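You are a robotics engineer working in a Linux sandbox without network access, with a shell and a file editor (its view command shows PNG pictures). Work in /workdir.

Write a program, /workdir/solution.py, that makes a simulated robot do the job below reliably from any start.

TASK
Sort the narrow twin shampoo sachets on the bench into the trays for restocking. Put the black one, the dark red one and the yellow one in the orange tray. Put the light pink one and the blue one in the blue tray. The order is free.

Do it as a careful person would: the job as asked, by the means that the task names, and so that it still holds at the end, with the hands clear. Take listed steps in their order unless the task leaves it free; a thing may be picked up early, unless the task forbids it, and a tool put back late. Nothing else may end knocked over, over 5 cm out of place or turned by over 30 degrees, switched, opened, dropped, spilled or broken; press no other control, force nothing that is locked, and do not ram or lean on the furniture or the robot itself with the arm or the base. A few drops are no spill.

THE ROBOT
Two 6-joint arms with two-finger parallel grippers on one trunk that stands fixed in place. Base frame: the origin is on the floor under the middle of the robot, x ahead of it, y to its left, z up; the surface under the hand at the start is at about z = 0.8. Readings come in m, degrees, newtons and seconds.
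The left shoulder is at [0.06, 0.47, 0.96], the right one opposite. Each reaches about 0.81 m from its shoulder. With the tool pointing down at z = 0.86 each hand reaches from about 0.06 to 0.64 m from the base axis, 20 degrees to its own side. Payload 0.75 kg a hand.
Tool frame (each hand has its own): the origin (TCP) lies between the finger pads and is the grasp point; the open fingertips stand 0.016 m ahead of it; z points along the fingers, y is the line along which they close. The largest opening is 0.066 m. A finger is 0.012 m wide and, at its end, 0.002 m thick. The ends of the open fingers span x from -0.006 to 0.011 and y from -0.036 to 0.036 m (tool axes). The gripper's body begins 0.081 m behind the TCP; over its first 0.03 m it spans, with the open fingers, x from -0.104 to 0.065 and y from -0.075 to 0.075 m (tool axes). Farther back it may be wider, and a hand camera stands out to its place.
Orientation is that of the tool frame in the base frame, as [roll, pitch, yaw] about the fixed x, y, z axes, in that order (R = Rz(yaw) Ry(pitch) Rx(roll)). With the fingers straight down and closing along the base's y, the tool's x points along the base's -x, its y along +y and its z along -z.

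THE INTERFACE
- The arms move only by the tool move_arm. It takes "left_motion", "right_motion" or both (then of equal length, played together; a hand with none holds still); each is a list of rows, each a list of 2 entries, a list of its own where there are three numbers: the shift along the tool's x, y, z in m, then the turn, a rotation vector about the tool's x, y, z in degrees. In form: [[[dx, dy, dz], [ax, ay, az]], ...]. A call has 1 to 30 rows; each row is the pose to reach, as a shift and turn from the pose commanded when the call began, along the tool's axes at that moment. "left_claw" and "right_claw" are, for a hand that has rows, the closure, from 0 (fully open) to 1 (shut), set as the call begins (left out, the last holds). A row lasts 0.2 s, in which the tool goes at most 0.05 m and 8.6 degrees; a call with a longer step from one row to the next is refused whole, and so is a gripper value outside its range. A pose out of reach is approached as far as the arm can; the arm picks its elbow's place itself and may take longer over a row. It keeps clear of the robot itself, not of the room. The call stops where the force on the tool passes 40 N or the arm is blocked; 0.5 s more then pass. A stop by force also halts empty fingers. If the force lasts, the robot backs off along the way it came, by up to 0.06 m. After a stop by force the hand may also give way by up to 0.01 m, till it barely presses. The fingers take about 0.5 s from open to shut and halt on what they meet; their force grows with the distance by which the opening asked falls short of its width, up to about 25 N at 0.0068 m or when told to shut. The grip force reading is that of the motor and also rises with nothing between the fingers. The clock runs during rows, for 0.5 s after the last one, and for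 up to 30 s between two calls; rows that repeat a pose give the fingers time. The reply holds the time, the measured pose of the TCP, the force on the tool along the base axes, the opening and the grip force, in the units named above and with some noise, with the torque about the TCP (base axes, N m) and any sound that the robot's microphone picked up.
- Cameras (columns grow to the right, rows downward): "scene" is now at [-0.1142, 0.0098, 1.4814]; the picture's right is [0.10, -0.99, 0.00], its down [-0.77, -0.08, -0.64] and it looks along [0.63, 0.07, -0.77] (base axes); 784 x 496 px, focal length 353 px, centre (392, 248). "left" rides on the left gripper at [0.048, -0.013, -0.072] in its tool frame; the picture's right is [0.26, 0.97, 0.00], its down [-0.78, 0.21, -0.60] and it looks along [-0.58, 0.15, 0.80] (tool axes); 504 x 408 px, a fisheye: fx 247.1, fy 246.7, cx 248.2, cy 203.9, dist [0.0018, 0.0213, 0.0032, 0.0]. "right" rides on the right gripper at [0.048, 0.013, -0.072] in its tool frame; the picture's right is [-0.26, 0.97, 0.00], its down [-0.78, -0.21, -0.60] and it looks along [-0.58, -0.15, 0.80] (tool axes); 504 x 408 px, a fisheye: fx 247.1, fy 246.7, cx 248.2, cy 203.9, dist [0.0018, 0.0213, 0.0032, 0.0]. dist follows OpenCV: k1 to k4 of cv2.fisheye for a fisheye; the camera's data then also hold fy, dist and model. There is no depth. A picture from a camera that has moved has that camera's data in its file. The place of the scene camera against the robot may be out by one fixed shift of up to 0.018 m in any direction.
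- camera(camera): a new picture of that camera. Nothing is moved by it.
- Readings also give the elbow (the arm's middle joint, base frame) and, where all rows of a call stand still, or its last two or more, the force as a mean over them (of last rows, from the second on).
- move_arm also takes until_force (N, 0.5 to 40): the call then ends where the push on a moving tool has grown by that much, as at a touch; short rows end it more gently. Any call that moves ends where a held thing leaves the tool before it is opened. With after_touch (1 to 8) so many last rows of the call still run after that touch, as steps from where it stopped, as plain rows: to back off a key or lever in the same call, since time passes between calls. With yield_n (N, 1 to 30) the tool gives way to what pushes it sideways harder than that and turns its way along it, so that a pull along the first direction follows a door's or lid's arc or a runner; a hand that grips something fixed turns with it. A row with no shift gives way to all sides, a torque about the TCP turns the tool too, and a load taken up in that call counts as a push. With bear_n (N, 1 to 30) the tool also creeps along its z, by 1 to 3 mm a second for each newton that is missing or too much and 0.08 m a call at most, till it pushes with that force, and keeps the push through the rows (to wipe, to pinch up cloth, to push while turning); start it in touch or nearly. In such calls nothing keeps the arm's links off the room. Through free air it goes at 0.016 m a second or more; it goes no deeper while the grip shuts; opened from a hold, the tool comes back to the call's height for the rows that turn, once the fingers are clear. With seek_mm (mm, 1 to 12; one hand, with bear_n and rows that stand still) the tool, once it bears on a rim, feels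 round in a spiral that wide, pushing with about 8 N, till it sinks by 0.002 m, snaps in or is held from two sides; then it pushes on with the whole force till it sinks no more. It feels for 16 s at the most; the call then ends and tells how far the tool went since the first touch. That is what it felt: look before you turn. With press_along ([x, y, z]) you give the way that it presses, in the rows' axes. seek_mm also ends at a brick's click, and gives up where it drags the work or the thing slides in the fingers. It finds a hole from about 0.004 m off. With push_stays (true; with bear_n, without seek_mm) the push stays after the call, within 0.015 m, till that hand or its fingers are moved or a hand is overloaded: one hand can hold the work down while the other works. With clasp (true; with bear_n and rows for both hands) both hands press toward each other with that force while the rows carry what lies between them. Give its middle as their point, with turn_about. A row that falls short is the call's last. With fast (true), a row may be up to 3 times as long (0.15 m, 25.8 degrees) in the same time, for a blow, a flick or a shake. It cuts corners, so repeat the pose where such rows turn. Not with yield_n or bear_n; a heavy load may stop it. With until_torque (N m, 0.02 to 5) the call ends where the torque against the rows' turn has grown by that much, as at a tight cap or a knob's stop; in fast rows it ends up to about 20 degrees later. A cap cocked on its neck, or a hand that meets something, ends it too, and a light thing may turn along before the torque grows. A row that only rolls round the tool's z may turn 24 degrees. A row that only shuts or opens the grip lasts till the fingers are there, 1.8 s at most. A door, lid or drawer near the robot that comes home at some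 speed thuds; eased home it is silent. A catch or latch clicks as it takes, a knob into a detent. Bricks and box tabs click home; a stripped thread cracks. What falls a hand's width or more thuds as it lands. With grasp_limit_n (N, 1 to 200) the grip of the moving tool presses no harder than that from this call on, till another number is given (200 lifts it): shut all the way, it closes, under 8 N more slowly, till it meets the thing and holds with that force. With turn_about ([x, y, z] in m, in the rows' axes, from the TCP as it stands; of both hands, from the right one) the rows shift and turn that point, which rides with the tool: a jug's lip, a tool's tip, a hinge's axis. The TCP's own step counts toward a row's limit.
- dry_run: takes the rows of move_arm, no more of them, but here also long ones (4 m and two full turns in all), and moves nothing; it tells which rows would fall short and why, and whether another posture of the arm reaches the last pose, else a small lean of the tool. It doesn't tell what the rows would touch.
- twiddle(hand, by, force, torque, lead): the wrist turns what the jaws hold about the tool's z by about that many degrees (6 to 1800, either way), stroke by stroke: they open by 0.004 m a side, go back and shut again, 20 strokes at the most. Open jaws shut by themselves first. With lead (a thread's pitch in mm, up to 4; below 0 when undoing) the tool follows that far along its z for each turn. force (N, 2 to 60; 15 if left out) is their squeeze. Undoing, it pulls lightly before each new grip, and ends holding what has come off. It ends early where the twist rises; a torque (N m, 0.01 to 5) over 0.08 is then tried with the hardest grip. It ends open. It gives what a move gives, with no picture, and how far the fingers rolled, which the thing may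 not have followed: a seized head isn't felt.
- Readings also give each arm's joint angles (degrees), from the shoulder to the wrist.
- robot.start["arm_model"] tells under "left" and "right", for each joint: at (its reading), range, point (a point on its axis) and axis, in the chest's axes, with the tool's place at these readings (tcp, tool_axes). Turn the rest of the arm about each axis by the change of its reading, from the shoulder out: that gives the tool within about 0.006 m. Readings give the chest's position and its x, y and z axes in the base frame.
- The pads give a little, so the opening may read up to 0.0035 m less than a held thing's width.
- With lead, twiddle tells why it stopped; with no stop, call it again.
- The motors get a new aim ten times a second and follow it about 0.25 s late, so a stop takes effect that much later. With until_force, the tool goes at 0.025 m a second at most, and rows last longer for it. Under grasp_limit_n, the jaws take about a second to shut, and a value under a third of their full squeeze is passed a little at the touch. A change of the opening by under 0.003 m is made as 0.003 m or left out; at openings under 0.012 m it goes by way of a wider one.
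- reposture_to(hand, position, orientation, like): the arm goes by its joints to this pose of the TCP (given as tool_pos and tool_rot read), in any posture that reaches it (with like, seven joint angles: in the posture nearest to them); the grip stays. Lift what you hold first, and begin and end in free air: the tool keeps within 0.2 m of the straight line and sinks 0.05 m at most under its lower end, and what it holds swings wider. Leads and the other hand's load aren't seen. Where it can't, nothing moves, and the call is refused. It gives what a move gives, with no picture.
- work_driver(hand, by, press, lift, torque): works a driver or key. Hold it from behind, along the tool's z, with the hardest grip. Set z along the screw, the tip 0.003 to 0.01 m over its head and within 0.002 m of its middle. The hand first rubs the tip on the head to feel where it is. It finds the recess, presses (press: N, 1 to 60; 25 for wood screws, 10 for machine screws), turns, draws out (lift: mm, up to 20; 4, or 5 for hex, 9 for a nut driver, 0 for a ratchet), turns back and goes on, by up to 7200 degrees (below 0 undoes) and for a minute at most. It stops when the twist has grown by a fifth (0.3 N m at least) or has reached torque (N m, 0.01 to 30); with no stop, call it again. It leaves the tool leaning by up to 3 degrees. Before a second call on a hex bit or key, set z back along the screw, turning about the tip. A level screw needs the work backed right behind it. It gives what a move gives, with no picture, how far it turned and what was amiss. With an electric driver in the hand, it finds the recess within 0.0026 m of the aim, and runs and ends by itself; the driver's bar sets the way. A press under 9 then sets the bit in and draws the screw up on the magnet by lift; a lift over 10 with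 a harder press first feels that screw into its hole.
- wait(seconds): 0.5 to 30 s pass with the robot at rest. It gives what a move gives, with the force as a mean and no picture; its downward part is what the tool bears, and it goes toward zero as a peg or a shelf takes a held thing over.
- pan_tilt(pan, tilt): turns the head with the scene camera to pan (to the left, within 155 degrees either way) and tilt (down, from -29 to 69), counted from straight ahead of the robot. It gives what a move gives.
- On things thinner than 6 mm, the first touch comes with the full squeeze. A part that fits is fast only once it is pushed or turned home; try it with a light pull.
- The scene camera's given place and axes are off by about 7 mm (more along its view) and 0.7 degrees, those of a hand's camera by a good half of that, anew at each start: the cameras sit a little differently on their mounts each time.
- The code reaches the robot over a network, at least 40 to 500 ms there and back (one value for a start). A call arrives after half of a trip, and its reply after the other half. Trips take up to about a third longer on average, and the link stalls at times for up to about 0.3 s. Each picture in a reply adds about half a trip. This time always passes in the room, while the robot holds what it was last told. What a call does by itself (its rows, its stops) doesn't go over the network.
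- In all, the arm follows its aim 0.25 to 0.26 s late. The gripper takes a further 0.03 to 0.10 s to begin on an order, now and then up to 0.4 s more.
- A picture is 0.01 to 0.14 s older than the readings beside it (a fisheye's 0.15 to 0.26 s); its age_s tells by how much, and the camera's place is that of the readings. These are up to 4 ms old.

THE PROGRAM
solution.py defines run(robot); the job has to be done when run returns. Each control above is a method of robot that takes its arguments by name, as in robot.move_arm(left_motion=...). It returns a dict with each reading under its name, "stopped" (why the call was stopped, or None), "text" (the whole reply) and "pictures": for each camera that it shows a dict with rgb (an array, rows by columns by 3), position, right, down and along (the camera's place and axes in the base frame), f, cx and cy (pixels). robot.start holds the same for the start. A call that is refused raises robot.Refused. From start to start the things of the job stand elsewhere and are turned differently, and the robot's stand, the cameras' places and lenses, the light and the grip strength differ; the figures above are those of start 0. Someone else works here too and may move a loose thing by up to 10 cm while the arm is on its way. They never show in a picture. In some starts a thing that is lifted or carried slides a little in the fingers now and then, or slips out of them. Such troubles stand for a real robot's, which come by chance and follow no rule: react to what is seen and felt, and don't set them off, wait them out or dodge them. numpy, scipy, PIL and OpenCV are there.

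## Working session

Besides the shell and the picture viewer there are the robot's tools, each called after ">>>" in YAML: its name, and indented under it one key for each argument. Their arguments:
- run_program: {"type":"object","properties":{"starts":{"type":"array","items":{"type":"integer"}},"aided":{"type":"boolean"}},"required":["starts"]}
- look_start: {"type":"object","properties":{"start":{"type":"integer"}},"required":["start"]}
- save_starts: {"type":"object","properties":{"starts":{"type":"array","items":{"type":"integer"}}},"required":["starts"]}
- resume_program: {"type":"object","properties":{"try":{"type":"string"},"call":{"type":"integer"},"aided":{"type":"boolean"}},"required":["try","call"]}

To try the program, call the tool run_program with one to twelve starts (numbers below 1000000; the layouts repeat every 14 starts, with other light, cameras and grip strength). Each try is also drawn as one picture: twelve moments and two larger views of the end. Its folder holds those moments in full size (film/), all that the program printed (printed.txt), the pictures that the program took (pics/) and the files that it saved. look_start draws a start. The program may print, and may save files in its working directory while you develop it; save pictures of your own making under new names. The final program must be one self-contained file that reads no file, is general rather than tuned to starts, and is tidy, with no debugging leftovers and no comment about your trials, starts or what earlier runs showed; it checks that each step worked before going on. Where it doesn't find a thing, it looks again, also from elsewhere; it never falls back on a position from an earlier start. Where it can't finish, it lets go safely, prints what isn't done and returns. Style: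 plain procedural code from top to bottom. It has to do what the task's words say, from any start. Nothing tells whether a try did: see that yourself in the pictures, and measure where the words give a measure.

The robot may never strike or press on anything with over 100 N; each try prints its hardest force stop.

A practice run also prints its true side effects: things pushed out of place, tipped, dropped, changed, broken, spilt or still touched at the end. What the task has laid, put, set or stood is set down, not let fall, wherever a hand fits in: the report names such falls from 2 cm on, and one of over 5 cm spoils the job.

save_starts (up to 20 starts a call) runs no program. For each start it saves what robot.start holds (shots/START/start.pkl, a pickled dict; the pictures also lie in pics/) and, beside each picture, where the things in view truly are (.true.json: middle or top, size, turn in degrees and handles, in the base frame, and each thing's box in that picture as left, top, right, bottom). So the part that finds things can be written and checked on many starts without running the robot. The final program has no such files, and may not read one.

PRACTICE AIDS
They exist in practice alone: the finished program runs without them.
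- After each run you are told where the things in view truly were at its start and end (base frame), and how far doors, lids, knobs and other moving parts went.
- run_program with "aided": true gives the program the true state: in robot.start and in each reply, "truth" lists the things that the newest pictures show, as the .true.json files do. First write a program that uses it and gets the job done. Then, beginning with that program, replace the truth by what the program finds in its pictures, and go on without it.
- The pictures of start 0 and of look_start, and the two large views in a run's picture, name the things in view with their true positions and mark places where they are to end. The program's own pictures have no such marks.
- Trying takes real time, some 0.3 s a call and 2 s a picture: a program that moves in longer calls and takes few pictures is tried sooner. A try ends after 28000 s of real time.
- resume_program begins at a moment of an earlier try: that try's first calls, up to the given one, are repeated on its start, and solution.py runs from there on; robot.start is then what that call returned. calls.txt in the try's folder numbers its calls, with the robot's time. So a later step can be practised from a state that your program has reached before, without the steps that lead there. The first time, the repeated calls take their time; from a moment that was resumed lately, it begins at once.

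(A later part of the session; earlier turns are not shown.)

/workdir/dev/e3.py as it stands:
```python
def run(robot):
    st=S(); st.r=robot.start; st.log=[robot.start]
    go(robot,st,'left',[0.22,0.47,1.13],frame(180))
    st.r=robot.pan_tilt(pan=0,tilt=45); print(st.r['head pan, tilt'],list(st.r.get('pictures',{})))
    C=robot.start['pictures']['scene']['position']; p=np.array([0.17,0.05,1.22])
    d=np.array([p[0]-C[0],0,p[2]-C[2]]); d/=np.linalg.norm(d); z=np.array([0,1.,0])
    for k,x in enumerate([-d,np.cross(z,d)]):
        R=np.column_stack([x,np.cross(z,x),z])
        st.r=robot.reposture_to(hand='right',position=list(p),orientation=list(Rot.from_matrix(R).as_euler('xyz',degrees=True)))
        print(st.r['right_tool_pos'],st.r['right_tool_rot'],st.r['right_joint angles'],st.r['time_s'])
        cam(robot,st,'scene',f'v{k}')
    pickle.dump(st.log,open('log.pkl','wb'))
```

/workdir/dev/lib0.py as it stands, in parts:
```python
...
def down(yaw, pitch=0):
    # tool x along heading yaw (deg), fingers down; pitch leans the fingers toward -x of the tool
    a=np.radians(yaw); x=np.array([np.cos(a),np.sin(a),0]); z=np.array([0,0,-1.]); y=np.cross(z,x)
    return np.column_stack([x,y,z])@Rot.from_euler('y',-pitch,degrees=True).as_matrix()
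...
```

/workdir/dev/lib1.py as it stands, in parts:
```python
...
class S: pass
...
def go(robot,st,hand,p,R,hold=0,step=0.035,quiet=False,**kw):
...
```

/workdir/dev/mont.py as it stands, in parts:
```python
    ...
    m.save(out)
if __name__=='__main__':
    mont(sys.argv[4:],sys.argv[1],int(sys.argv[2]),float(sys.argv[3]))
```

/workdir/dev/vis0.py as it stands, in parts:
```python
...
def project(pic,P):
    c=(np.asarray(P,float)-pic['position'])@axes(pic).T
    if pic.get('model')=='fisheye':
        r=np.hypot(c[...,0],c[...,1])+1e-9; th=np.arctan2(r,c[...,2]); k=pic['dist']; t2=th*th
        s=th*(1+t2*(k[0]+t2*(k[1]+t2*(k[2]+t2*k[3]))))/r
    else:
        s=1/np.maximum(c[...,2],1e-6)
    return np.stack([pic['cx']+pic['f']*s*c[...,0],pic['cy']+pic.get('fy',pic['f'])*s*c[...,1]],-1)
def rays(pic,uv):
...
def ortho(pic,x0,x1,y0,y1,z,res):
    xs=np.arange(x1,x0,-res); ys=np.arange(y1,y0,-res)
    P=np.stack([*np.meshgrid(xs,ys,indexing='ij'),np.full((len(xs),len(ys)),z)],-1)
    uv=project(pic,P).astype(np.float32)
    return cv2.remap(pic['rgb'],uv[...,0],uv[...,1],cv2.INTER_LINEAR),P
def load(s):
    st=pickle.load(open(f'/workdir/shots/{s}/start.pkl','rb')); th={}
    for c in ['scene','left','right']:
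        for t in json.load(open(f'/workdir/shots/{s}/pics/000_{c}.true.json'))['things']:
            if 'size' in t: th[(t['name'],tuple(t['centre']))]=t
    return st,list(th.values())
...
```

View /workdir/my/a.png

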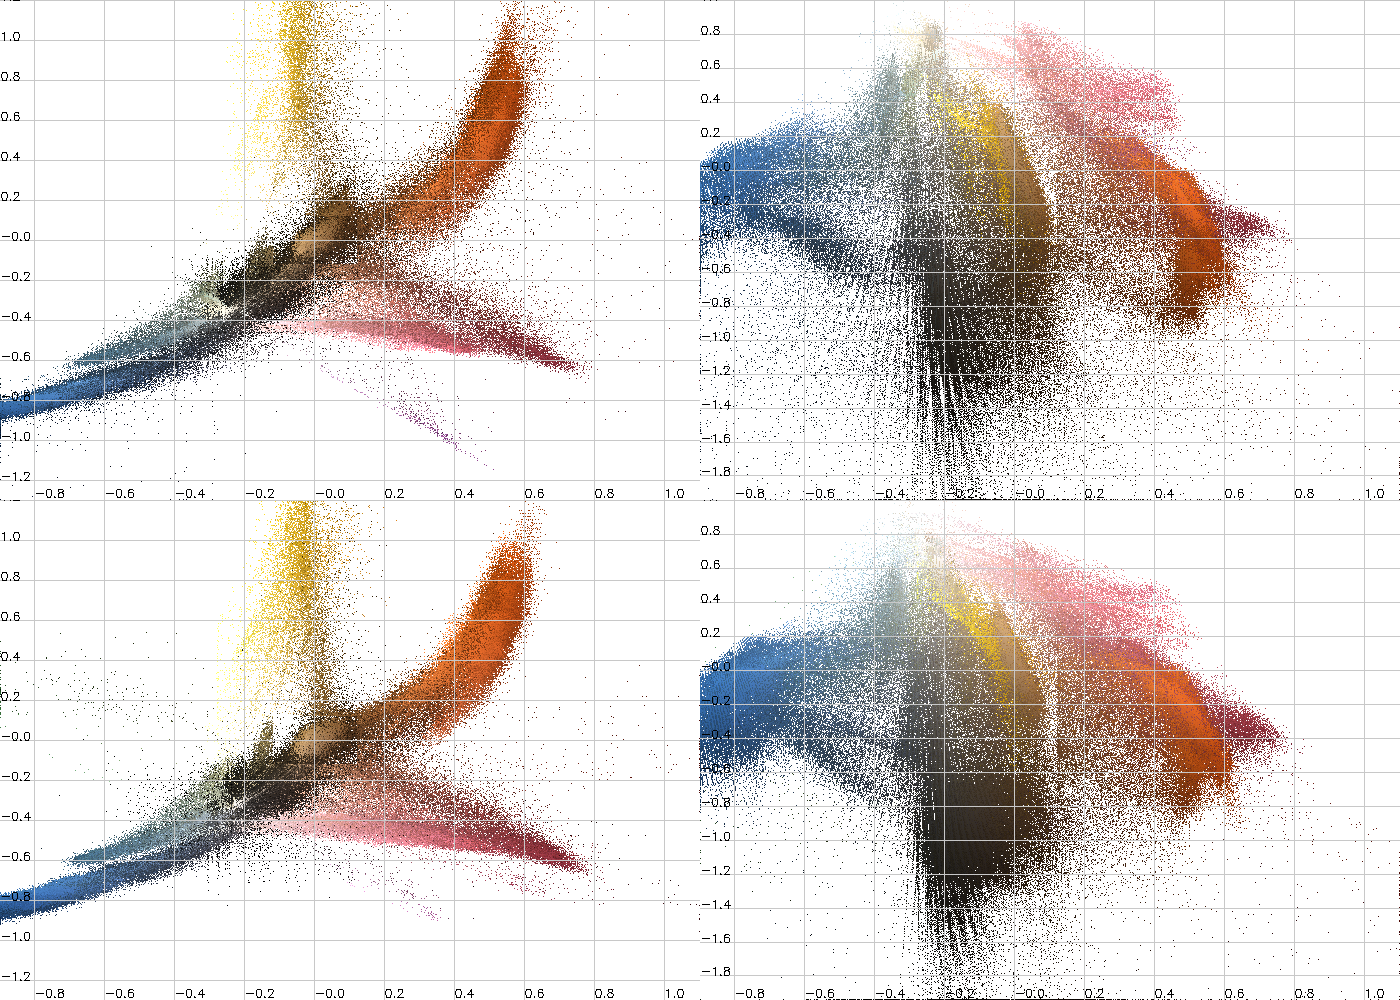

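```bash
cd /workdir/dev; cat >> vis0.py <<'EOF'
def classify(rgb):
    log=np.log(cv2.GaussianBlur(rgb.astype(np.float32),(0,0),0.7)+8)
    f=np.stack([log[...,0]-log[...,1],log[...,1]-log[...,2],log.mean(-1)],-1)
    some=f[::3,::3].reshape(-1,3); some=some[some[:,2]>4.0]
    wood=np.array([0.28,0.44,4.65])
    for radius in (0.14,0.10,0.08,0.06):
        near=some[np.abs(some[:,:2]-wood[:2]).max(1)<radius]
        if len(near)>100: wood=np.median(near,0)
    a,b,l=np.moveaxis(f-wood,-1,0)
    c={}
    c['yellow']=(b>0.33)&(a<0.17)&(a>-0.33)&(l>-0.7)
    c['orange tray']=(a>0.24)&(b>-0.08)
    reddish=(a-b>0.33)&(b<-0.2)&(a>-0.12)&(b>-0.62-0.3*a)
    c['pink']=reddish&(l>0.38-0.5*a)
    c['red']=reddish&~c['pink']&(a>0.05)
    c['blue tray']=(a<-0.48)&(b<-0.31+0.52*a)
    c['blue']=(a<-0.35)&(b<-0.28)&~c['blue tray']&(l>-0.9)
    grey=(a+b<-0.33)&(a>-0.42)&(a<0)&(b<-0.15)&~reddish
    c['black']=((grey&(l<-0.3))|((l<-0.85)&(a<0.05)))&~c['blue']&~c['blue tray']
    c['pale']=grey&~c['black']&~c['blue']
    c['wood']=(np.abs(a)<0.17)&(np.abs(b)<0.25)&(a+b>-0.27)&(l>-0.85)&(np.abs(a-b*0.6)<0.16)
    return c,wood
COL={'wood':(150,120,80),'yellow':(255,255,0),'orange tray':(255,110,0),'pink':(255,150,200),'red':(170,0,40),'blue tray':(0,0,255),'blue':(0,220,255),'black':(0,0,0),'pale':(255,255,255)}
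def paint(c):
    im=np.zeros(c['wood'].shape+(3,),np.uint8); im[:]=(0,160,0)
    for k,v in COL.items(): im[c[k]]=v
    return im
EOF
cat > t4.py <<'EOF'
from vis0 import *
ims=[]
for s in [2,4,5,17]:
    st,th=load(s); c,w=classify(st['pictures']['scene']['rgb']); ims.append(paint(c)[40:400,:756])
top=np.vstack([np.hstack(ims[:2]),np.hstack(ims[2:])])
L=pickle.load(open('../runs/003_start0/log.pkl','rb')); P=[r for r in L if 'tag' in r]
ims=[]
for i in [2,11,13,24,26,29,38,27]:
    c,w=classify(list(P[i]['pictures'].values())[0]['rgb']); print(w); ims.append(cv2.resize(paint(c),(378,306),interpolation=cv2.INTER_NEAREST))
cv2.imwrite('../my/a.png',np.vstack([top,np.hstack(ims[:4]),np.hstack(ims[4:])])[...,::-1])
EOF
python3 t4.py
```

```text
[0.3028 0.4125 4.6185]
[0.3055 0.411  4.7297]
[0.3062 0.4092 4.6653]
[0.3432 0.4363 4.6069]
[0.34   0.4351 4.6687]
[0.3507 0.4529 4.4967]
[0.3459 0.4289 4.5105]
[0.3438 0.4377 4.535 ]
```

View /workdir/my/a.png

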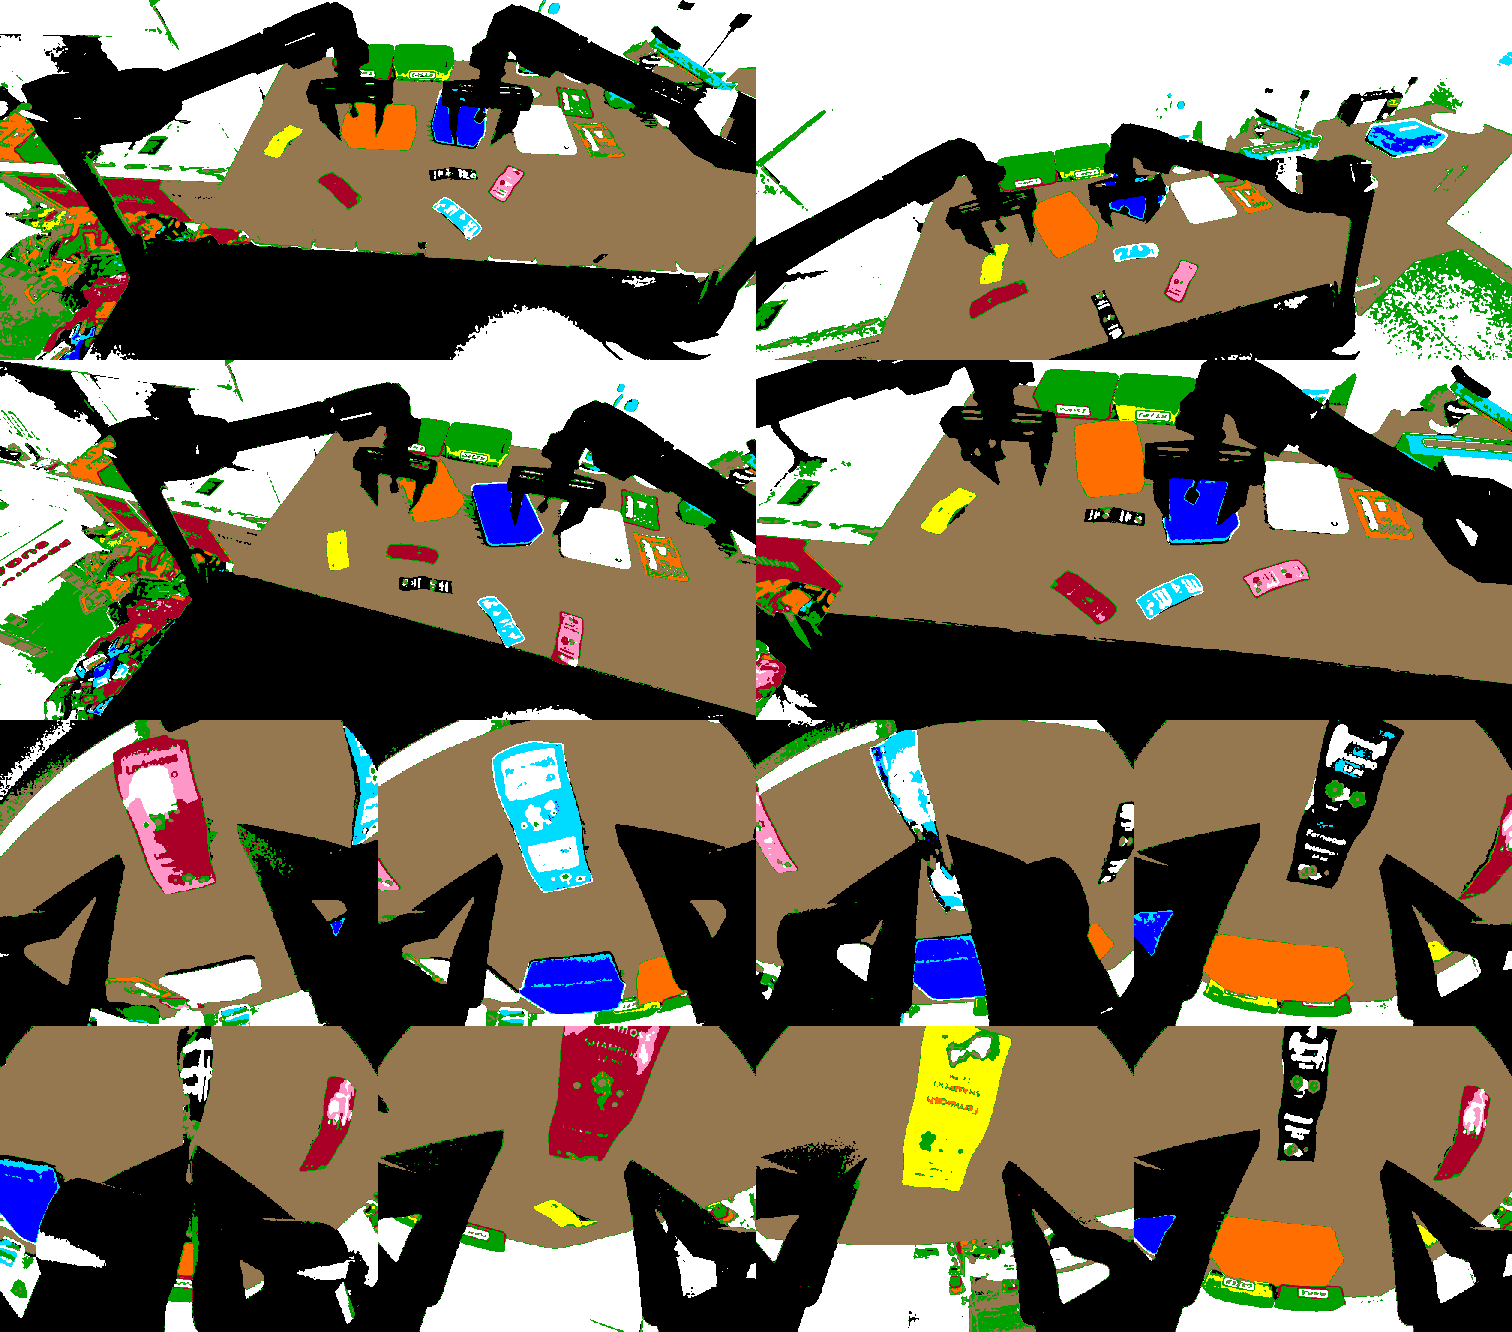

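```bash
cd /workdir/dev; cat > calib.py <<'EOF'
from vis0 import *
from scipy.optimize import least_squares
ANG=np.radians(np.arange(0,360,5)); DIRS=np.column_stack([np.cos(ANG),np.sin(ANG)])
def hit(C,d,z): return C[:2]+d[:,:2]*((z-C[2])/np.minimum(d[:,2],-0.05))[:,None]
def rot2(y): c,s=np.cos(np.radians(y)),np.sin(np.radians(y)); return np.array([[c,-s],[s,c]])
def supp(a,b,r): return (a-r)*abs(DIRS[:,0])+(b-r)*abs(DIRS[:,1])+r
def tray_dist(C,d,x,y,yaw,dims):
    Q=rot2(yaw); p=(hit(C,d,0.86)-[x,y])@Q; c=(C[:2]-[x,y])@Q
    k=(C[2]-0.86)/(C[2]-0.80); k2=(C[2]-0.86)/(C[2]-0.856)
    h=np.maximum(supp(*dims[:3]),(1-k)*(DIRS@c)+k*supp(dims[3],dims[4],dims[2]))
    h=np.maximum(h,(1-k2)*(DIRS@c)+k2*supp(*dims[:3]))
    return (p@DIRS.T-h).max(1)
def edge(mask,block,minarea=150):
    m=cv2.morphologyEx(mask.astype(np.uint8),cv2.MORPH_OPEN,np.ones((3,3)))
    cs=[c[:,0] for c in cv2.findContours(m,cv2.RETR_EXTERNAL,cv2.CHAIN_APPROX_NONE)[0] if cv2.contourArea(c)>minarea]
    if not cs: return np.zeros((0,2))
    p=np.vstack(cs); return p[~block[p[:,1],p[:,0]]].astype(float)
def blocked(c):
    dark=cv2.morphologyEx(c['black'].astype(np.uint8),cv2.MORPH_OPEN,np.ones((7,7)))
    b=cv2.dilate(dark,np.ones((9,9)))>0; b[:3]=b[-3:]=True; b[:,:3]=b[:,-3:]=True
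    return b
def observe(pic,things):
    c,w=classify(pic['rgb']); b=blocked(c); obs=[]
    C=np.array(pic['position'])
    for t in things:
        if 'tray' in t['name'] and t['name'][:4] in('oran','soft'):
            m=c['orange tray'] if t['name'][0]=='o' else (c['blue tray']|c['blue'])
            d=rays(pic,edge(m,b)[::2])
            if len(d)<10: continue
            d=d[np.abs(tray_dist(C,d,*t['centre'][:2],t['yaw'],DIMS))<0.05]
            if len(d)>20: obs.append(('t',d,t))
        elif t['name'].startswith('shampoo') and 'size' in t and t['size'][0]>0.045:
            m=c['yellow']|c['pink']|c['red']|c['blue']|c['pale']
            m=cv2.morphologyEx(m.astype(np.uint8),cv2.MORPH_CLOSE,np.ones((5,5)))
            d=rays(pic,edge(m,b)[::2])
            d=d[np.abs(sach_dist(C,d,t))<0.03]
            if len(d)>20: obs.append(('s',d,t))
    return obs
def sach_dist(C,d,t):
    Q=rot2(t['yaw']); z=np.full(len(d),0.807)
    for _ in range(3):
        p=np.abs((hit(C,d,z)-t['centre'][:2])@Q); z=0.802+0.012*np.clip(1-p[:,1]/0.065,0,1)
    return (p-np.array(t['size'][:2])/2).max(1)
DIMS=[0.1025,0.0725,0.012,0.09,0.06]
def resid(x,pic,tcp,obs,dims):
    Rr=Rot.from_rotvec(x[3:6],degrees=True); C=tcp+Rr.apply(np.array(pic['position'])-tcp)+x[:3]/1000
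    out=[]
    for k,d,t in obs:
        d=Rr.apply(d); rng=np.linalg.norm(C-t['centre'])
        out.append((tray_dist(C,d,*t['centre'][:2],t['yaw'],dims) if k=='t' else sach_dist(C,d,t))/rng*250)
    return np.concatenate(out)
def fit(pic,tcp,things,dims=DIMS):
    obs=observe(pic,things); x=np.zeros(6)
    if len(obs)<2: return None,obs,None
    for fs in (10,3,1):
        r=least_squares(lambda x:np.r_[resid(x,pic,tcp,obs,dims),x[:3]/20,x[3:]/10],x,loss='cauchy',f_scale=fs); x=r.x
    return x,obs,np.median(np.abs(r.fun))
if __name__=='__main__':
    data=[]
    for s in range(12):
        st,th=load(s)
        for h in('left','right'):
            pic=st['pictures'][h]; tcp=np.array(st[h+'_tool_pos']); x,obs,e=fit(pic,tcp,th)
            if x is None: continue
            print(s,h,x.round(1),len(obs),round(e,2),end=' | ' if h=='left' else '\n'); data.append((x,pic,tcp,obs))
    dims=np.array(DIMS)
    for it in range(4):
        r=least_squares(lambda q:np.concatenate([resid(x,p,t,o,q/1000) for x,p,t,o in data]),dims*1000,loss='cauchy',f_scale=1); dims=r.x/1000
        data=[(least_squares(lambda x:resid(x,p,t,o,dims),x,loss='cauchy',f_scale=1).x,p,t,o) for x,p,t,o in data]
        print(dims,np.median(np.abs(r.fun)))
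EOF
time python3 calib.py
```

```text
0 left [16.1 -9.8  0.8  3.6 -3.   0.6] 5 0.63 | 0 right [-3.7 11.8 -3.1  1.1 -1.6  1. ] 5 1.1
1 left [ 4.8 -9.   5.5  0.7  0.7 -2.6] 5 0.59 | 1 right [-8.8 12.   2.7  2.3 -0.3  1.7] 5 0.85
2 left [-6.8  2.4  1.1 -2.4  2.1 -0.1] 4 0.76 | 2 right [-2.6 -1.6 -2.9  1.9  1.7 -1.1] 5 0.84
3 left [ 4.1  0.1  2.4 -2.   1.6 -1.2] 4 0.64 | 3 right [-0.2  1.2  3.2  2.6  0.8  2.8] 5 0.87
4 left [ 5.1 -4.3  5.9 -2.9  6.   2.3] 5 0.98 | 4 right [-0.2  5.6  3.4  0.1 -0.8 -3.6] 6 0.81
5 left [ 7.4  6.6 -1.2  0.5 -0.1 -0.2] 4 0.92 | 5 right [ 8.4 -5.8 -0.7  0.4  0.8 -2.6] 4 0.98
6 left [-3.5 -3.9  3.6 -3.2  2.3 -1.1] 5 0.91 | 6 right [ 1.8 -0.6  2.1 -1.2 -1.1 -0.1] 6 0.61
7 left [3.7 2.5 1.  0.  1.8 0.9] 6 0.78 | 7 right [  4.4 -10.6  -2.2   1.7   5.1   1. ] 6 1.0
8 left [11.  12.8  7.3  1.4  4.3 -0.8] 5 1.02 | 8 right [ 0.9  7.2 -0.6 -0.1 -2.6 -0.4] 5 0.98
9 left [ 7.7 -2.7  4.3  2.3 -1.8  1.4] 4 0.95 | 9 right [3.7 5.8 2.4 1.3 1.  1. ] 6 0.74
10 left [ 7.3 -2.4 -2.9  2.1 -1.6 -1.9] 5 0.89 | 10 right [-3.9  8.5  0.7  1.1 -1.4 -1.5] 5 0.74
11 left [ 7.7 -2.5  3.1  3.1 -1.2 -4.2] 5 0.66 | 11 right [ 9.1 -2.2 -1.2  0.4  2.1 -4.6] 5 0.78
[0.103  0.0735 0.0128 0.0898 0.0599] 0.8168416005038369
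[0.1034 0.0742 0.0139 0.0897 0.0593] 0.786633865155873
[0.1038 0.0745 0.015  0.0899 0.0591] 0.7731310819496304
[0.1042 0.0748 0.0158 0.0899 0.059 ] 0.7654638521043863
real	0m5.914s
user	0m7.360s
sys	0m0.170s
```

```bash
cd /workdir/dev; cat > t5.py <<'EOF'
from calib import *
L=pickle.load(open('../runs/003_start0/log.pkl','rb')); P=[r for r in L if 'tag' in r]
st,th=load(0); trays=[t for t in th if 'tray' in t['name']]
for i,r in enumerate(P):
    h=list(r['pictures'])[0]
    if h=='scene': continue
    pic=r['pictures'][h]; s=r['state']; tcp=np.array(s[h+'_tool_pos'])
    things=trays+[t for t in r['truth'] if t['name'].startswith('shampoo') and 'size' in t]
    x,obs,e=fit(pic,tcp,things)
    if x is not None and len(obs)>2: print(i,h,r['tag'],tcp.round(3),x.round(1),''.join(o[0] for o in obs),round(e,2),s[h+'_joint angles'])
EOF
python3 t5.py
```

```text
10 right high [ 0.282 -0.039  0.95 ] [-3.4 12.4 -5.8  0.7 -2.1  1.7] tts 1.05 [62.8, 27.0, 0.0, 72.8, -0.1, 80.2, 57.4]
11 right low [ 0.28  -0.039  0.862] [-3.  11.3  1.   1.3 -1.6  1.4] tts 1.47 [62.9, 32.0, 0.0, 81.8, 0.2, 66.2, 57.7]
12 right touch [ 0.28  -0.039  0.82 ] [-2.6 11.  -0.8  3.7 -0.1  1.9] tts 1.72 [62.9, 35.7, 0.0, 84.1, 0.4, 60.2, 57.9]
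24 left low [0.346 0.186 0.86 ] [ 6.2 -3.2 -4.5  1.4 -4.3 -3.6] tss 0.83 [44.8, 18.8, 0.0, 104.7, 0.1, 56.5, 47.6]
25 left touch [0.344 0.186 0.819] [10.6  7.5 -5.8 -0.8 -2.9 -7.2] tss 0.6 [44.8, 23.2, 0.0, 107.1, 0.4, 49.6, 47.2]
26 left held [0.343 0.192 0.928] [ 5.6 -1.5 -6.4  1.9 -4.4 -3.8] tts 0.83 [44.5, 11.0, 0.0, 101.7, -0.1, 66.2, 47.4]
28 left high [0.324 0.375 0.949] [-55.9 -17.1  -1.8   0.2  -9.    2.4] tss 2.67 [31.4, -19.8, 0.0, 135.1, -21.2, 51.8, 60.0]
```

```bash
cd /workdir/dev; cat > t6.py <<'EOF'
from vis0 import *
from scipy.optimize import least_squares
def tool_pic(pic,p,R):
    q=dict(pic); q['position']=R.T@(pic['position']-p)
    for k in('right','down','along'): q[k]=R.T@pic[k]
    return q
def tips(q,op):
    c,w=classify(q['rgb']); l=np.log(cv2.GaussianBlur(q['rgb'].astype(np.float32),(0,0),0.7)+8).mean(-1)-w[2]
    dark=(l<-0.62).astype(np.uint8); dark=cv2.morphologyEx(dark,cv2.MORPH_OPEN,np.ones((2,2)),anchor=(0,0)) if 0 else dark
    n,lab=cv2.connectedComponents(dark,connectivity=4); out=[]
    for s in(-1,1):
        tip=project(q,[0.0075,s*(op/2+0.001),0.0155]); root=project(q,[0.002,s*(op/2+0.004),0.0])
        u,v=np.round(root).astype(int); win=lab[v-8:v+9,u-8:u+9]; k=np.bincount(win[win>0]).argmax()
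        pts=np.argwhere(lab==k)[:,::-1]; pts=pts[np.linalg.norm(pts-tip,axis=1)<40]
        d=project(q,[0.0085,s*(op/2+0.0003),0.0165])-tip; d/=np.linalg.norm(d)
        sc=pts@d; out.append((pts[sc>sc.max()-1.5].mean(0),tip))
    return out
if __name__=='__main__':
  res={'left':[],'right':[]}; ims=[]
  for s in range(20):
    st,th=load(s)
    for h in('left','right'):
        p=np.array(st[h+'_tool_pos']); R=Rot.from_euler('xyz',st[h+'_tool_rot'],degrees=True).as_matrix()
        q=tool_pic(st['pictures'][h],p,R); op=st[h+'_opening']; t=tips(q,op)
        T=np.array([[0.0075,s_*(op/2+0.001),0.0155] for s_ in(-1,1)])
        r=least_squares(lambda x:(project(q,T+x/1000)-[t[0][0],t[1][0]]).ravel(),np.zeros(3)); res[h].append(r.x)
        print(s,h,q['position'].round(4),r.x.round(1),np.abs(r.fun).max().round(1),end=' | ' if h=='left' else '\n')
        if s<6:
          im=q['rgb'].copy()
          for a,b in t: cv2.circle(im,tuple(np.round(a).astype(int)),2,(0,255,0),-1); cv2.circle(im,tuple(np.round(b).astype(int)),2,(255,0,255),-1)
          ims.append(cv2.resize(im[110:230,130:380],None,fx=1.5,fy=1.5))
  for h in res: print(h,np.median(res[h],0),1.48*np.median(np.abs(res[h]-np.median(res[h],0)),0))
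  st,th=load(0); a=st['pictures']['left']['rgb']; b=st['pictures']['scene']['rgb']
  cv2.imwrite('../my/a.png',np.vstack([np.hstack(ims[i:i+4]) for i in(0,4,8)])[...,::-1])
EOF
python3 t6.py
```

```text
0 left [ 0.049  -0.0136 -0.0725] [ 3.7 -0.5 -5.4] 0.0 | 0 right [ 0.0479  0.0127 -0.0722] [ 0.9 -4.3 -0.3] 0.1
1 left [ 0.0493 -0.0119 -0.0724] [0.1 6.7 5.2] 0.0 | 1 right [ 0.0482  0.0123 -0.0722] [-6.6 -4.3  3.4] 0.3
2 left [ 0.0475 -0.0123 -0.0724] [-3.8 -0.6 -0.7] 0.6 | 2 right [ 0.0486  0.0129 -0.0721] [-0.6 -0.9 -2. ] 1.4
3 left [ 0.0478 -0.0123 -0.0723] [ 1.6 -1.2 -1.4] 0.1 | 3 right [ 0.0485  0.0129 -0.072 ] [ 0.3 -0.4  1.5] 0.1
4 left [ 0.0494 -0.0122 -0.0723] [3.5 4.3 0.4] 0.8 | 4 right [ 0.0484  0.0123 -0.0724] [-0.6  0.5  2.9] 0.2
5 left [ 0.0488 -0.0122 -0.0721] [ 4.2  0.9 -3. ] 0.6 | 5 right [ 0.0485  0.0123 -0.0721] [ 7.1  1.  -1. ] 0.7
6 left [ 0.0476 -0.0132 -0.0723] [-14.8  12.8  32.5] 5.0 | 6 right [ 0.0483  0.0132 -0.0719] [-2.5  0.9  4.3] 0.3
7 left [ 0.0474 -0.0133 -0.0725] [ 2.4 -2.5 -2.3] 0.1 | 7 right [ 0.0483  0.0134 -0.0721] [-3.2 -2.9  1.9] 1.0
8 left [ 0.0491 -0.0142 -0.0719] [ 8.7 -3.9  7.3] 11.2 | 8 right [ 0.0478  0.0134 -0.072 ] [ 6.  -5.   6.4] 17.1
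9 left [ 0.0489 -0.0134 -0.072 ] [-1.2 -3.6  1.6] 0.5 | 9 right [ 0.0479  0.0129 -0.072 ] [ 2.1 -3.2  0.5] 0.8
10 left [ 0.049  -0.0134 -0.0723] [ 4.5  6.4 11. ] 14.0 | 10 right [ 0.048   0.0127 -0.0725] [-0.6  1.4  3.2] 0.4
11 left [ 0.048  -0.0121 -0.0724] [1.4 0.2 0.6] 0.1 | 11 right [ 0.0489  0.0128 -0.0722] [ 6.5 -2.4 -2.9] 0.2
12 left [ 0.0492 -0.0129 -0.0724] [ 1.2  0.2 -0. ] 0.3 | 12 right [ 0.0477  0.012  -0.0725] [ 2.   3.  -2.7] 0.1
13 left [ 0.0485 -0.0137 -0.0722] [7.9 0.4 3. ] 15.3 | 13 right [ 0.0479  0.0127 -0.0722] [-1.4 -1.1  3.5] 0.2
14 left [ 0.0482 -0.0137 -0.0726] [ 1.8 -2.3  2.8] 0.4 | 14 right [ 0.0479  0.0125 -0.0719] [-4.1  1.5  5.8] 0.2
15 left [ 0.0487 -0.0122 -0.0726] [-4.3 -0.7  8.2] 0.9 | 15 right [ 0.0485  0.0124 -0.0723] [-2.7  2.   2.1] 0.8
16 left [ 0.0483 -0.0135 -0.0723] [-0.6  1.3  8.5] 0.3 | 16 right [ 0.0479  0.0129 -0.0722] [-0.6  1.  -0.6] 0.1
17 left [ 0.0488 -0.0121 -0.0724] [ 1.8 -1.1 -2.7] 0.4 | 17 right [ 0.0486  0.0124 -0.0721] [-4.6 -2.7  6.8] 0.1
18 left [ 0.0491 -0.0138 -0.0723] [-0.1  2.4  3.3] 0.1 | 18 right [ 0.0478  0.0127 -0.0723] [ 2.7  1.  -5.2] 0.5
19 left [ 0.0476 -0.012  -0.072 ] [-4.5  0.9  2.5] 0.6 | 19 right [ 0.0486  0.0134 -0.072 ] [ 3.5 -2.  -1.7] 1.0
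left [1.4982 0.2108 2.0658] [3.2338 1.9928 4.8665]
right [-0.5605 -0.6771  1.71  ] [3.8959 2.7305 3.6555]
```

View /workdir/my/a.png

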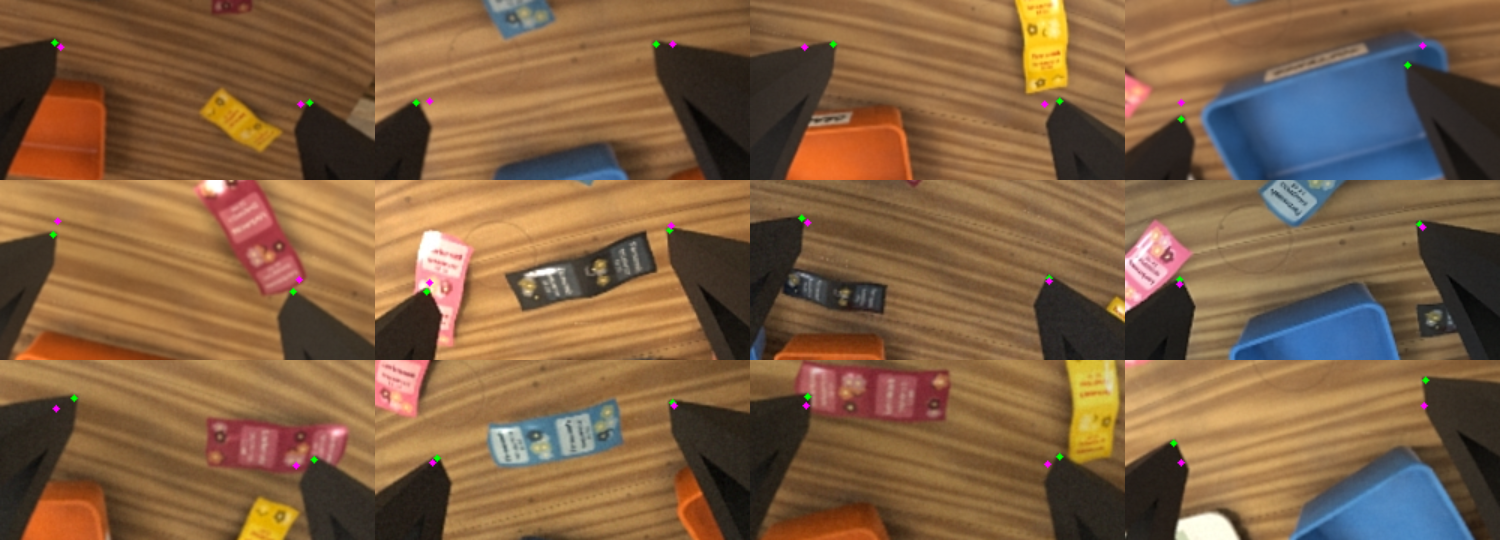

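```bash
cd /workdir/dev; cat > t7.py <<'EOF'
from vis0 import *
L=pickle.load(open('../runs/003_start0/log.pkl','rb')); P=[r for r in L if 'tag' in r]
a=P[40]['pictures']['left']; b=P[0]['pictures']['scene']
d1=rays(a,np.array([[252,257],[245,384]])); d2=rays(b,np.array([[110,130],[160,205]]))
for i in range(2):
    t=np.linalg.solve(np.column_stack([d1[i,:2],-d2[i,:2]]),b['position'][:2]-a['position'][:2]); print(a['position']+t[0]*d1[i],b['position']+t[1]*d2[i])
o,Pp=ortho(b,0.1,1.1,-0.9,0.9,0.8,0.002); c,w=classify(o)
for x in (0.3,0.5,0.7):
    row=c['wood'][int((1.1-x)/0.002)]; k=np.convolve(row,np.ones(10),'same')>9.5; print(x,'left edge',0.9-0.002*(np.argmax(k)-5))
cv2.imwrite('../my/a.png',np.hstack([b['rgb'][:408],a['rgb']])[...,::-1])
EOF
python3 t7.py
```

```text
[0.5754 0.7694 0.6755] [0.5754 0.7694 1.0047]
[0.5977 0.7991 0.897 ] [0.5977 0.7991 0.7325]
0.3 left edge 0.716
0.5 left edge 0.638
0.7 left edge 0.638
```

View /workdir/my/a.png

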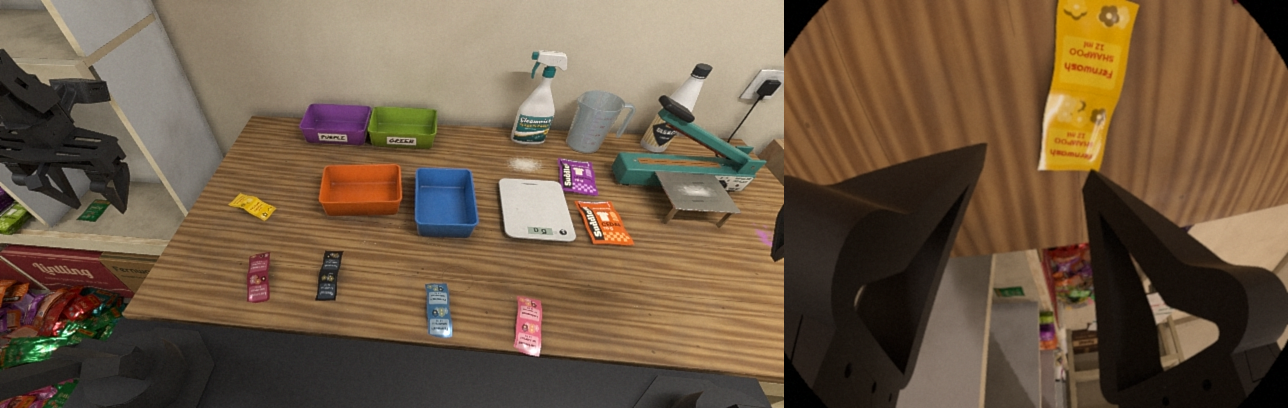

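```bash
cd /workdir/dev; cat > main.py <<'EOF'
"""Sorts the twin shampoo sachets on the bench into the orange and the blue tray.

The scene camera finds the sachets and the trays roughly. A hand then aims with its own camera,
pinches a sachet across its middle, lowers it into its tray and looks whether it lies there.
Lengths are in metres, angles in degrees. A "spot" is (x, y, direction of the long side).
"""

from itertools import product

import cv2
import numpy as np
from scipy.optimize import least_squares
from scipy.spatial.transform import Rotation

GOALS = {"yellow": "orange tray", "dark red": "orange tray", "black": "orange tray",
         "blue": "blue tray", "light pink": "blue tray"}
TRAYS = ("orange tray", "blue tray")
HANDS = ("left", "right")

# The things: half lengths and half widths, and heights.
BENCH_Z = 0.80
SACHET = np.array([0.0675, 0.0235])
SACHET_Z = BENCH_Z + 0.008
TRAY_RIM = np.array([0.1025, 0.0725])
TRAY_FLOOR = np.array([0.089, 0.059])
TRAY_CORNER = 0.013
RIM_Z = BENCH_Z + 0.06
FLOOR_Z = BENCH_Z + 0.003

# The robot.
UPPER_ARM, FOREARM, WRIST_TO_TCP = 0.306, 0.300, 0.200
REACH = 0.592
FINGERTIP = 0.016
FULL_OPENING = 0.066
RELEASE_OPENING = 0.060
GRIP_FORCE = 8
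TOUCH_FORCE = 5
CARRY_Z = BENCH_Z + 0.15


# ---------------------------------------------------------------- geometry

def wrap(angle, period=360):
    return (angle + period / 2) % period - period / 2


def turn(angle):
    """The plane rotation whose first column points along the angle."""
    c, s = np.cos(np.radians(angle)), np.sin(np.radians(angle))
    return np.array([[c, -s], [s, c]])


def bearing(vector):
    return np.degrees(np.arctan2(vector[1], vector[0]))


def leaning(lean):
    """The rotation that swings fingers that point down toward the level vector lean, by its length."""
    return Rotation.from_rotvec([lean[1], -lean[0], 0], degrees=True).as_matrix()


def tool_axes(yaw, lean=(0, 0)):
    """Tool axes with x along yaw and the fingers down, then leant."""
    upright = np.diag([0.0, 0.0, -1.0])
    upright[:2, :2] = turn(yaw) * [1, -1]
    return leaning(lean) @ upright


def yaw_and_lean(axes):
    lean = turn(bearing(axes[:, 2]))[:, 0] * np.degrees(np.arccos(np.clip(-axes[2, 2], -1, 1)))
    return bearing(leaning(lean).T @ axes[:, 0]), lean


def gap(spot, other):
    return np.linalg.norm(spot[:2] - other[:2])


def box_distance(points, spot, half, corner=0.0):
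    """Signed distance of plane points from a rectangle with rounded corners."""
    over = np.abs((points - spot[:2]) @ turn(spot[2])) - (half - corner)
    return np.linalg.norm(np.maximum(over, 0), axis=-1) + np.minimum(over.max(-1), 0) - corner


def rim_points(tray):
    along = np.linspace(-1, 1, 25)
    sides = [np.column_stack([along, np.full(25, side)]) for side in (-1, 1)]
    loop = np.vstack(sides + [side[:, ::-1] for side in sides]) * (TRAY_RIM - 0.002)
    return np.column_stack([loop @ turn(tray[2]).T + tray[:2], np.full(len(loop), RIM_Z)])


def hand_clearance(position, axes, opening, points):
    """The least distance of the points from the hand, taken as tapered blocks along the tool's z."""
    jaw = opening / 2
    blocks = [  # z, least x, most x and half width in y: at the back, then at the front
        ((-0.040, -0.027, 0.031, jaw + 0.027), (0.016, -0.006, 0.010, jaw + 0.003)),
        ((-0.075, -0.029, 0.032, jaw + 0.029), (-0.040, -0.029, 0.032, jaw + 0.028)),
        ((-0.200, -0.035, 0.035, 0.076), (-0.075, -0.035, 0.035, 0.076)),
        ((-0.095, 0.030, 0.066, 0.026), (-0.068, 0.030, 0.062, 0.026)),
        ((-0.140, -0.118, -0.030, 0.023), (-0.097, -0.108, -0.030, 0.023))]
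    x, y, z = ((points - position) @ axes).T
    least = np.inf
    for back, front in blocks:
        low, high, half = (np.interp(z, [back[0], front[0]], [back[i], front[i]]) for i in (1, 2, 3))
        over = np.array([np.maximum(low - x, x - high), np.abs(y) - half, np.maximum(back[0] - z, z - front[0])])
        least = min(least, (np.linalg.norm(np.maximum(over, 0), axis=0) + np.minimum(over.max(0), 0)).min())
    return least


# ---------------------------------------------------------------- the arms

def shoulder(state, hand):
    start = state["robot"].start
    return np.add(start["chest position"], start["arm_model"][hand]["point"][1])


def wrist_offset(state, hand, position, axes):
    return position - WRIST_TO_TCP * axes[:, 2] - shoulder(state, hand)


def wrist_roll(state, hand, position, axes):
    """The angle of the last joint in this pose, or None where the arm doesn't get there with ease."""
    wrist = wrist_offset(state, hand, position, axes)
    span = np.linalg.norm(wrist)
    if not 0.2 < span < REACH + 0.001:
        return None
    rise = np.arcsin(wrist[2] / span) - np.arccos((FOREARM ** 2 + span ** 2 - UPPER_ARM ** 2) / (2 * FOREARM * span))
    forearm = np.append(turn(bearing(wrist))[:, 0] * np.cos(rise), np.sin(rise))
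    if not -0.45 < forearm @ axes[:, 2] < 0.93:
        return None
    neutral = np.cross(np.cross(forearm, axes[:, 2]), axes[:, 2])
    roll = bearing(neutral @ axes)
    return roll if abs(roll) < 160 else None


def least_lean(state, hand, position):
    """The smallest outward lean of the fingers with which the arm reaches the position."""
    way = position - shoulder(state, hand)
    length = np.linalg.norm(way)
    spare = np.arccos(np.clip((length ** 2 + WRIST_TO_TCP ** 2 - REACH ** 2) / (2 * WRIST_TO_TCP * length), -1, 1))
    return turn(bearing(way))[:, 0] * max(0.0, np.degrees(np.arccos(-way[2] / length) - spare))


def within_reach(state, hand, position, axes):
    """The position, drawn toward the shoulder as far as the arm's length demands."""
    wrist = wrist_offset(state, hand, position, axes)
    excess = np.hypot(*wrist[:2]) - np.sqrt(REACH ** 2 - wrist[2] ** 2)
    return position - max(0.0, excess) * np.append(turn(bearing(wrist))[:, 0], 0)


def read_pose(state, hand):
    reading = state["reading"]
    return (np.array(reading[hand + "_tool_pos"]),
            Rotation.from_euler("xyz", reading[hand + "_tool_rot"], degrees=True).as_matrix())


def true_tilt(state, hand, position):
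    """The rotation from the hand as it is read to the hand as its camera has found it to hang."""
    return leaning(turn(bearing(position - shoulder(state, hand))) @ state["tilt"][hand])


def pose(state, hand):
    position, axes = read_pose(state, hand)
    return position, true_tilt(state, hand, position) @ axes


def opening(state, hand):
    return state["reading"][hand + "_opening"]


def move(state, hand, position, axes, **options):
    """Moves the hand along a line, turning it the way that its wrist allows. Tells why it stopped, if it did."""
    begin, begin_axes = pose(state, hand)
    position = np.asarray(position, float)
    (yaw0, lean0), (yaw1, lean1) = yaw_and_lean(begin_axes), yaw_and_lean(axes)
    arm0 = bearing(wrist_offset(state, hand, begin, begin_axes))
    arm1 = bearing(wrist_offset(state, hand, position, axes))
    spin = wrap(yaw1 - arm1 - 180) - wrap(yaw0 - arm0 - 180) + wrap(arm1 - arm0)
    count = int(max(np.linalg.norm(position - begin) / 0.03, np.hypot(spin, np.linalg.norm(lean1 - lean0)) / 7)) + 1
    way = []
    for part in np.arange(1, count + 1) / count:
        point = begin + part * (position - begin)
        point_axes = true_tilt(state, hand, point).T @ tool_axes(yaw0 + part * spin, lean0 + part * (lean1 - lean0))
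        way.append((within_reach(state, hand, point, point_axes), point_axes))
    way.append(way[-1])
    origin, origin_axes = read_pose(state, hand)
    while way:
        piece, way = way[:30], way[30:]
        rows = [[((point - origin) @ origin_axes).tolist(),
                 Rotation.from_matrix(origin_axes.T @ point_axes).as_rotvec(degrees=True).tolist()]
                for point, point_axes in piece]
        state["reading"] = state["robot"].move_arm(**{hand + "_motion": rows}, **options)
        if state["reading"]["stopped"]:
            return state["reading"]["stopped"]
        origin, origin_axes = piece[-1]
    return None


def arrive(state, hand, position, axes):
    """Moves the hand, and once more where the joints' friction has left it well short."""
    for _ in range(2):
        move(state, hand, position, axes)
        if np.linalg.norm(pose(state, hand)[0] - within_reach(state, hand, position, axes)) < 0.008:
            return


def line_up(state, hand, point, axes):
    """Brings the hand over the point, most exactly along the line on which the fingers close."""
    for _ in range(5):
        position, now = pose(state, hand)
        along, across = (point - position[:2]) @ axes[:2, :2]
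        if abs(along) < 0.006 and abs(across) < 0.002 and abs(now[:, 1] @ axes[:, 2]) < 0.02:
            return
        move(state, hand, [*point, position[2]], axes)


def feel_down(state, hand, position, axes, near_z):
    """Lowers the hand toward the position till it touches. Friction can feign a touch: above near_z it goes on."""
    for _ in range(4):
        move(state, hand, position, axes, until_force=TOUCH_FORCE)
        if pose(state, hand)[0][2] < near_z:
            return True
    return False


def lift(state, hand, height):
    position, axes = pose(state, hand)
    if position[2] < height - 0.01:
        arrive(state, hand, np.array([*position[:2], height]), axes)


def set_opening(state, hand, width):
    rows = [[[0, 0, 0], [0, 0, 0]]] * 3
    state["reading"] = state["robot"].move_arm(
        **{hand + "_motion": rows, hand + "_claw": 1 - width / FULL_OPENING}, grasp_limit_n=GRIP_FORCE)


def holds(state, hand):
    return 0.0006 < opening(state, hand) < 0.02


def park(state, hand):
    """Takes the hand up and to its own side, out of the other arm's way and the scene camera's view."""
    place = shoulder(state, hand) + [0.16, 0, 0.17]
    if np.linalg.norm(pose(state, hand)[0] - place) > 0.05:
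        lift(state, hand, CARRY_Z - 0.02)
        move(state, hand, place, tool_axes(180))


# ---------------------------------------------------------------- pictures

def project(picture, points):
    x, y, z = np.moveaxis((points - picture["position"]) @ picture["axes"], -1, 0)
    if picture.get("model") == "fisheye":
        radius = np.hypot(x, y) + 1e-9
        angle = np.arctan2(radius, z)
        scale = angle * np.polyval([*picture["dist"][::-1], 1], angle ** 2) / radius
    else:
        scale = 1 / np.maximum(z, 1e-6)
    return np.stack([picture["cx"] + picture["f"] * scale * x,
                     picture["cy"] + picture.get("fy", picture["f"]) * scale * y], -1)


def take_picture(state, camera):
    """A new picture, with each pixel's redness, yellowness and lightness counted from those of the bench's wood."""
    picture = dict(state["robot"].camera(camera=camera)["pictures"][camera])
    picture["position"] = np.array(picture["position"], float)
    picture["axes"] = np.column_stack([picture["right"], picture["down"], picture["along"]])
    red, green, blue = np.moveaxis(np.log(cv2.GaussianBlur(np.float32(picture["rgb"]), (0, 0), 0.7) + 8), -1, 0)
    tones = np.dstack([red - green, green - blue, (red + green + blue) / 3])
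    sample = tones[::3, ::3].reshape(-1, 3)
    sample = sample[sample[:, 2] > 3.9]
    wood = state["wood"].get(camera, np.array([0.28, 0.44, 4.65]))
    for radius in (0.14, 0.10, 0.08, 0.06):
        alike = sample[np.abs(sample[:, :2] - wood[:2]).max(1) < radius]
        if len(alike) > 600:
            wood = np.median(alike, axis=0)
    state["wood"][camera] = wood
    picture["tones"] = np.float32(tones - wood)
    picture["open"] = np.ones(tones.shape[:2], np.uint8)
    return picture


def measure_mount(state, hand, picture):
    """Finds from the open fingertips in the picture how far the camera sits off its given place on the hand."""
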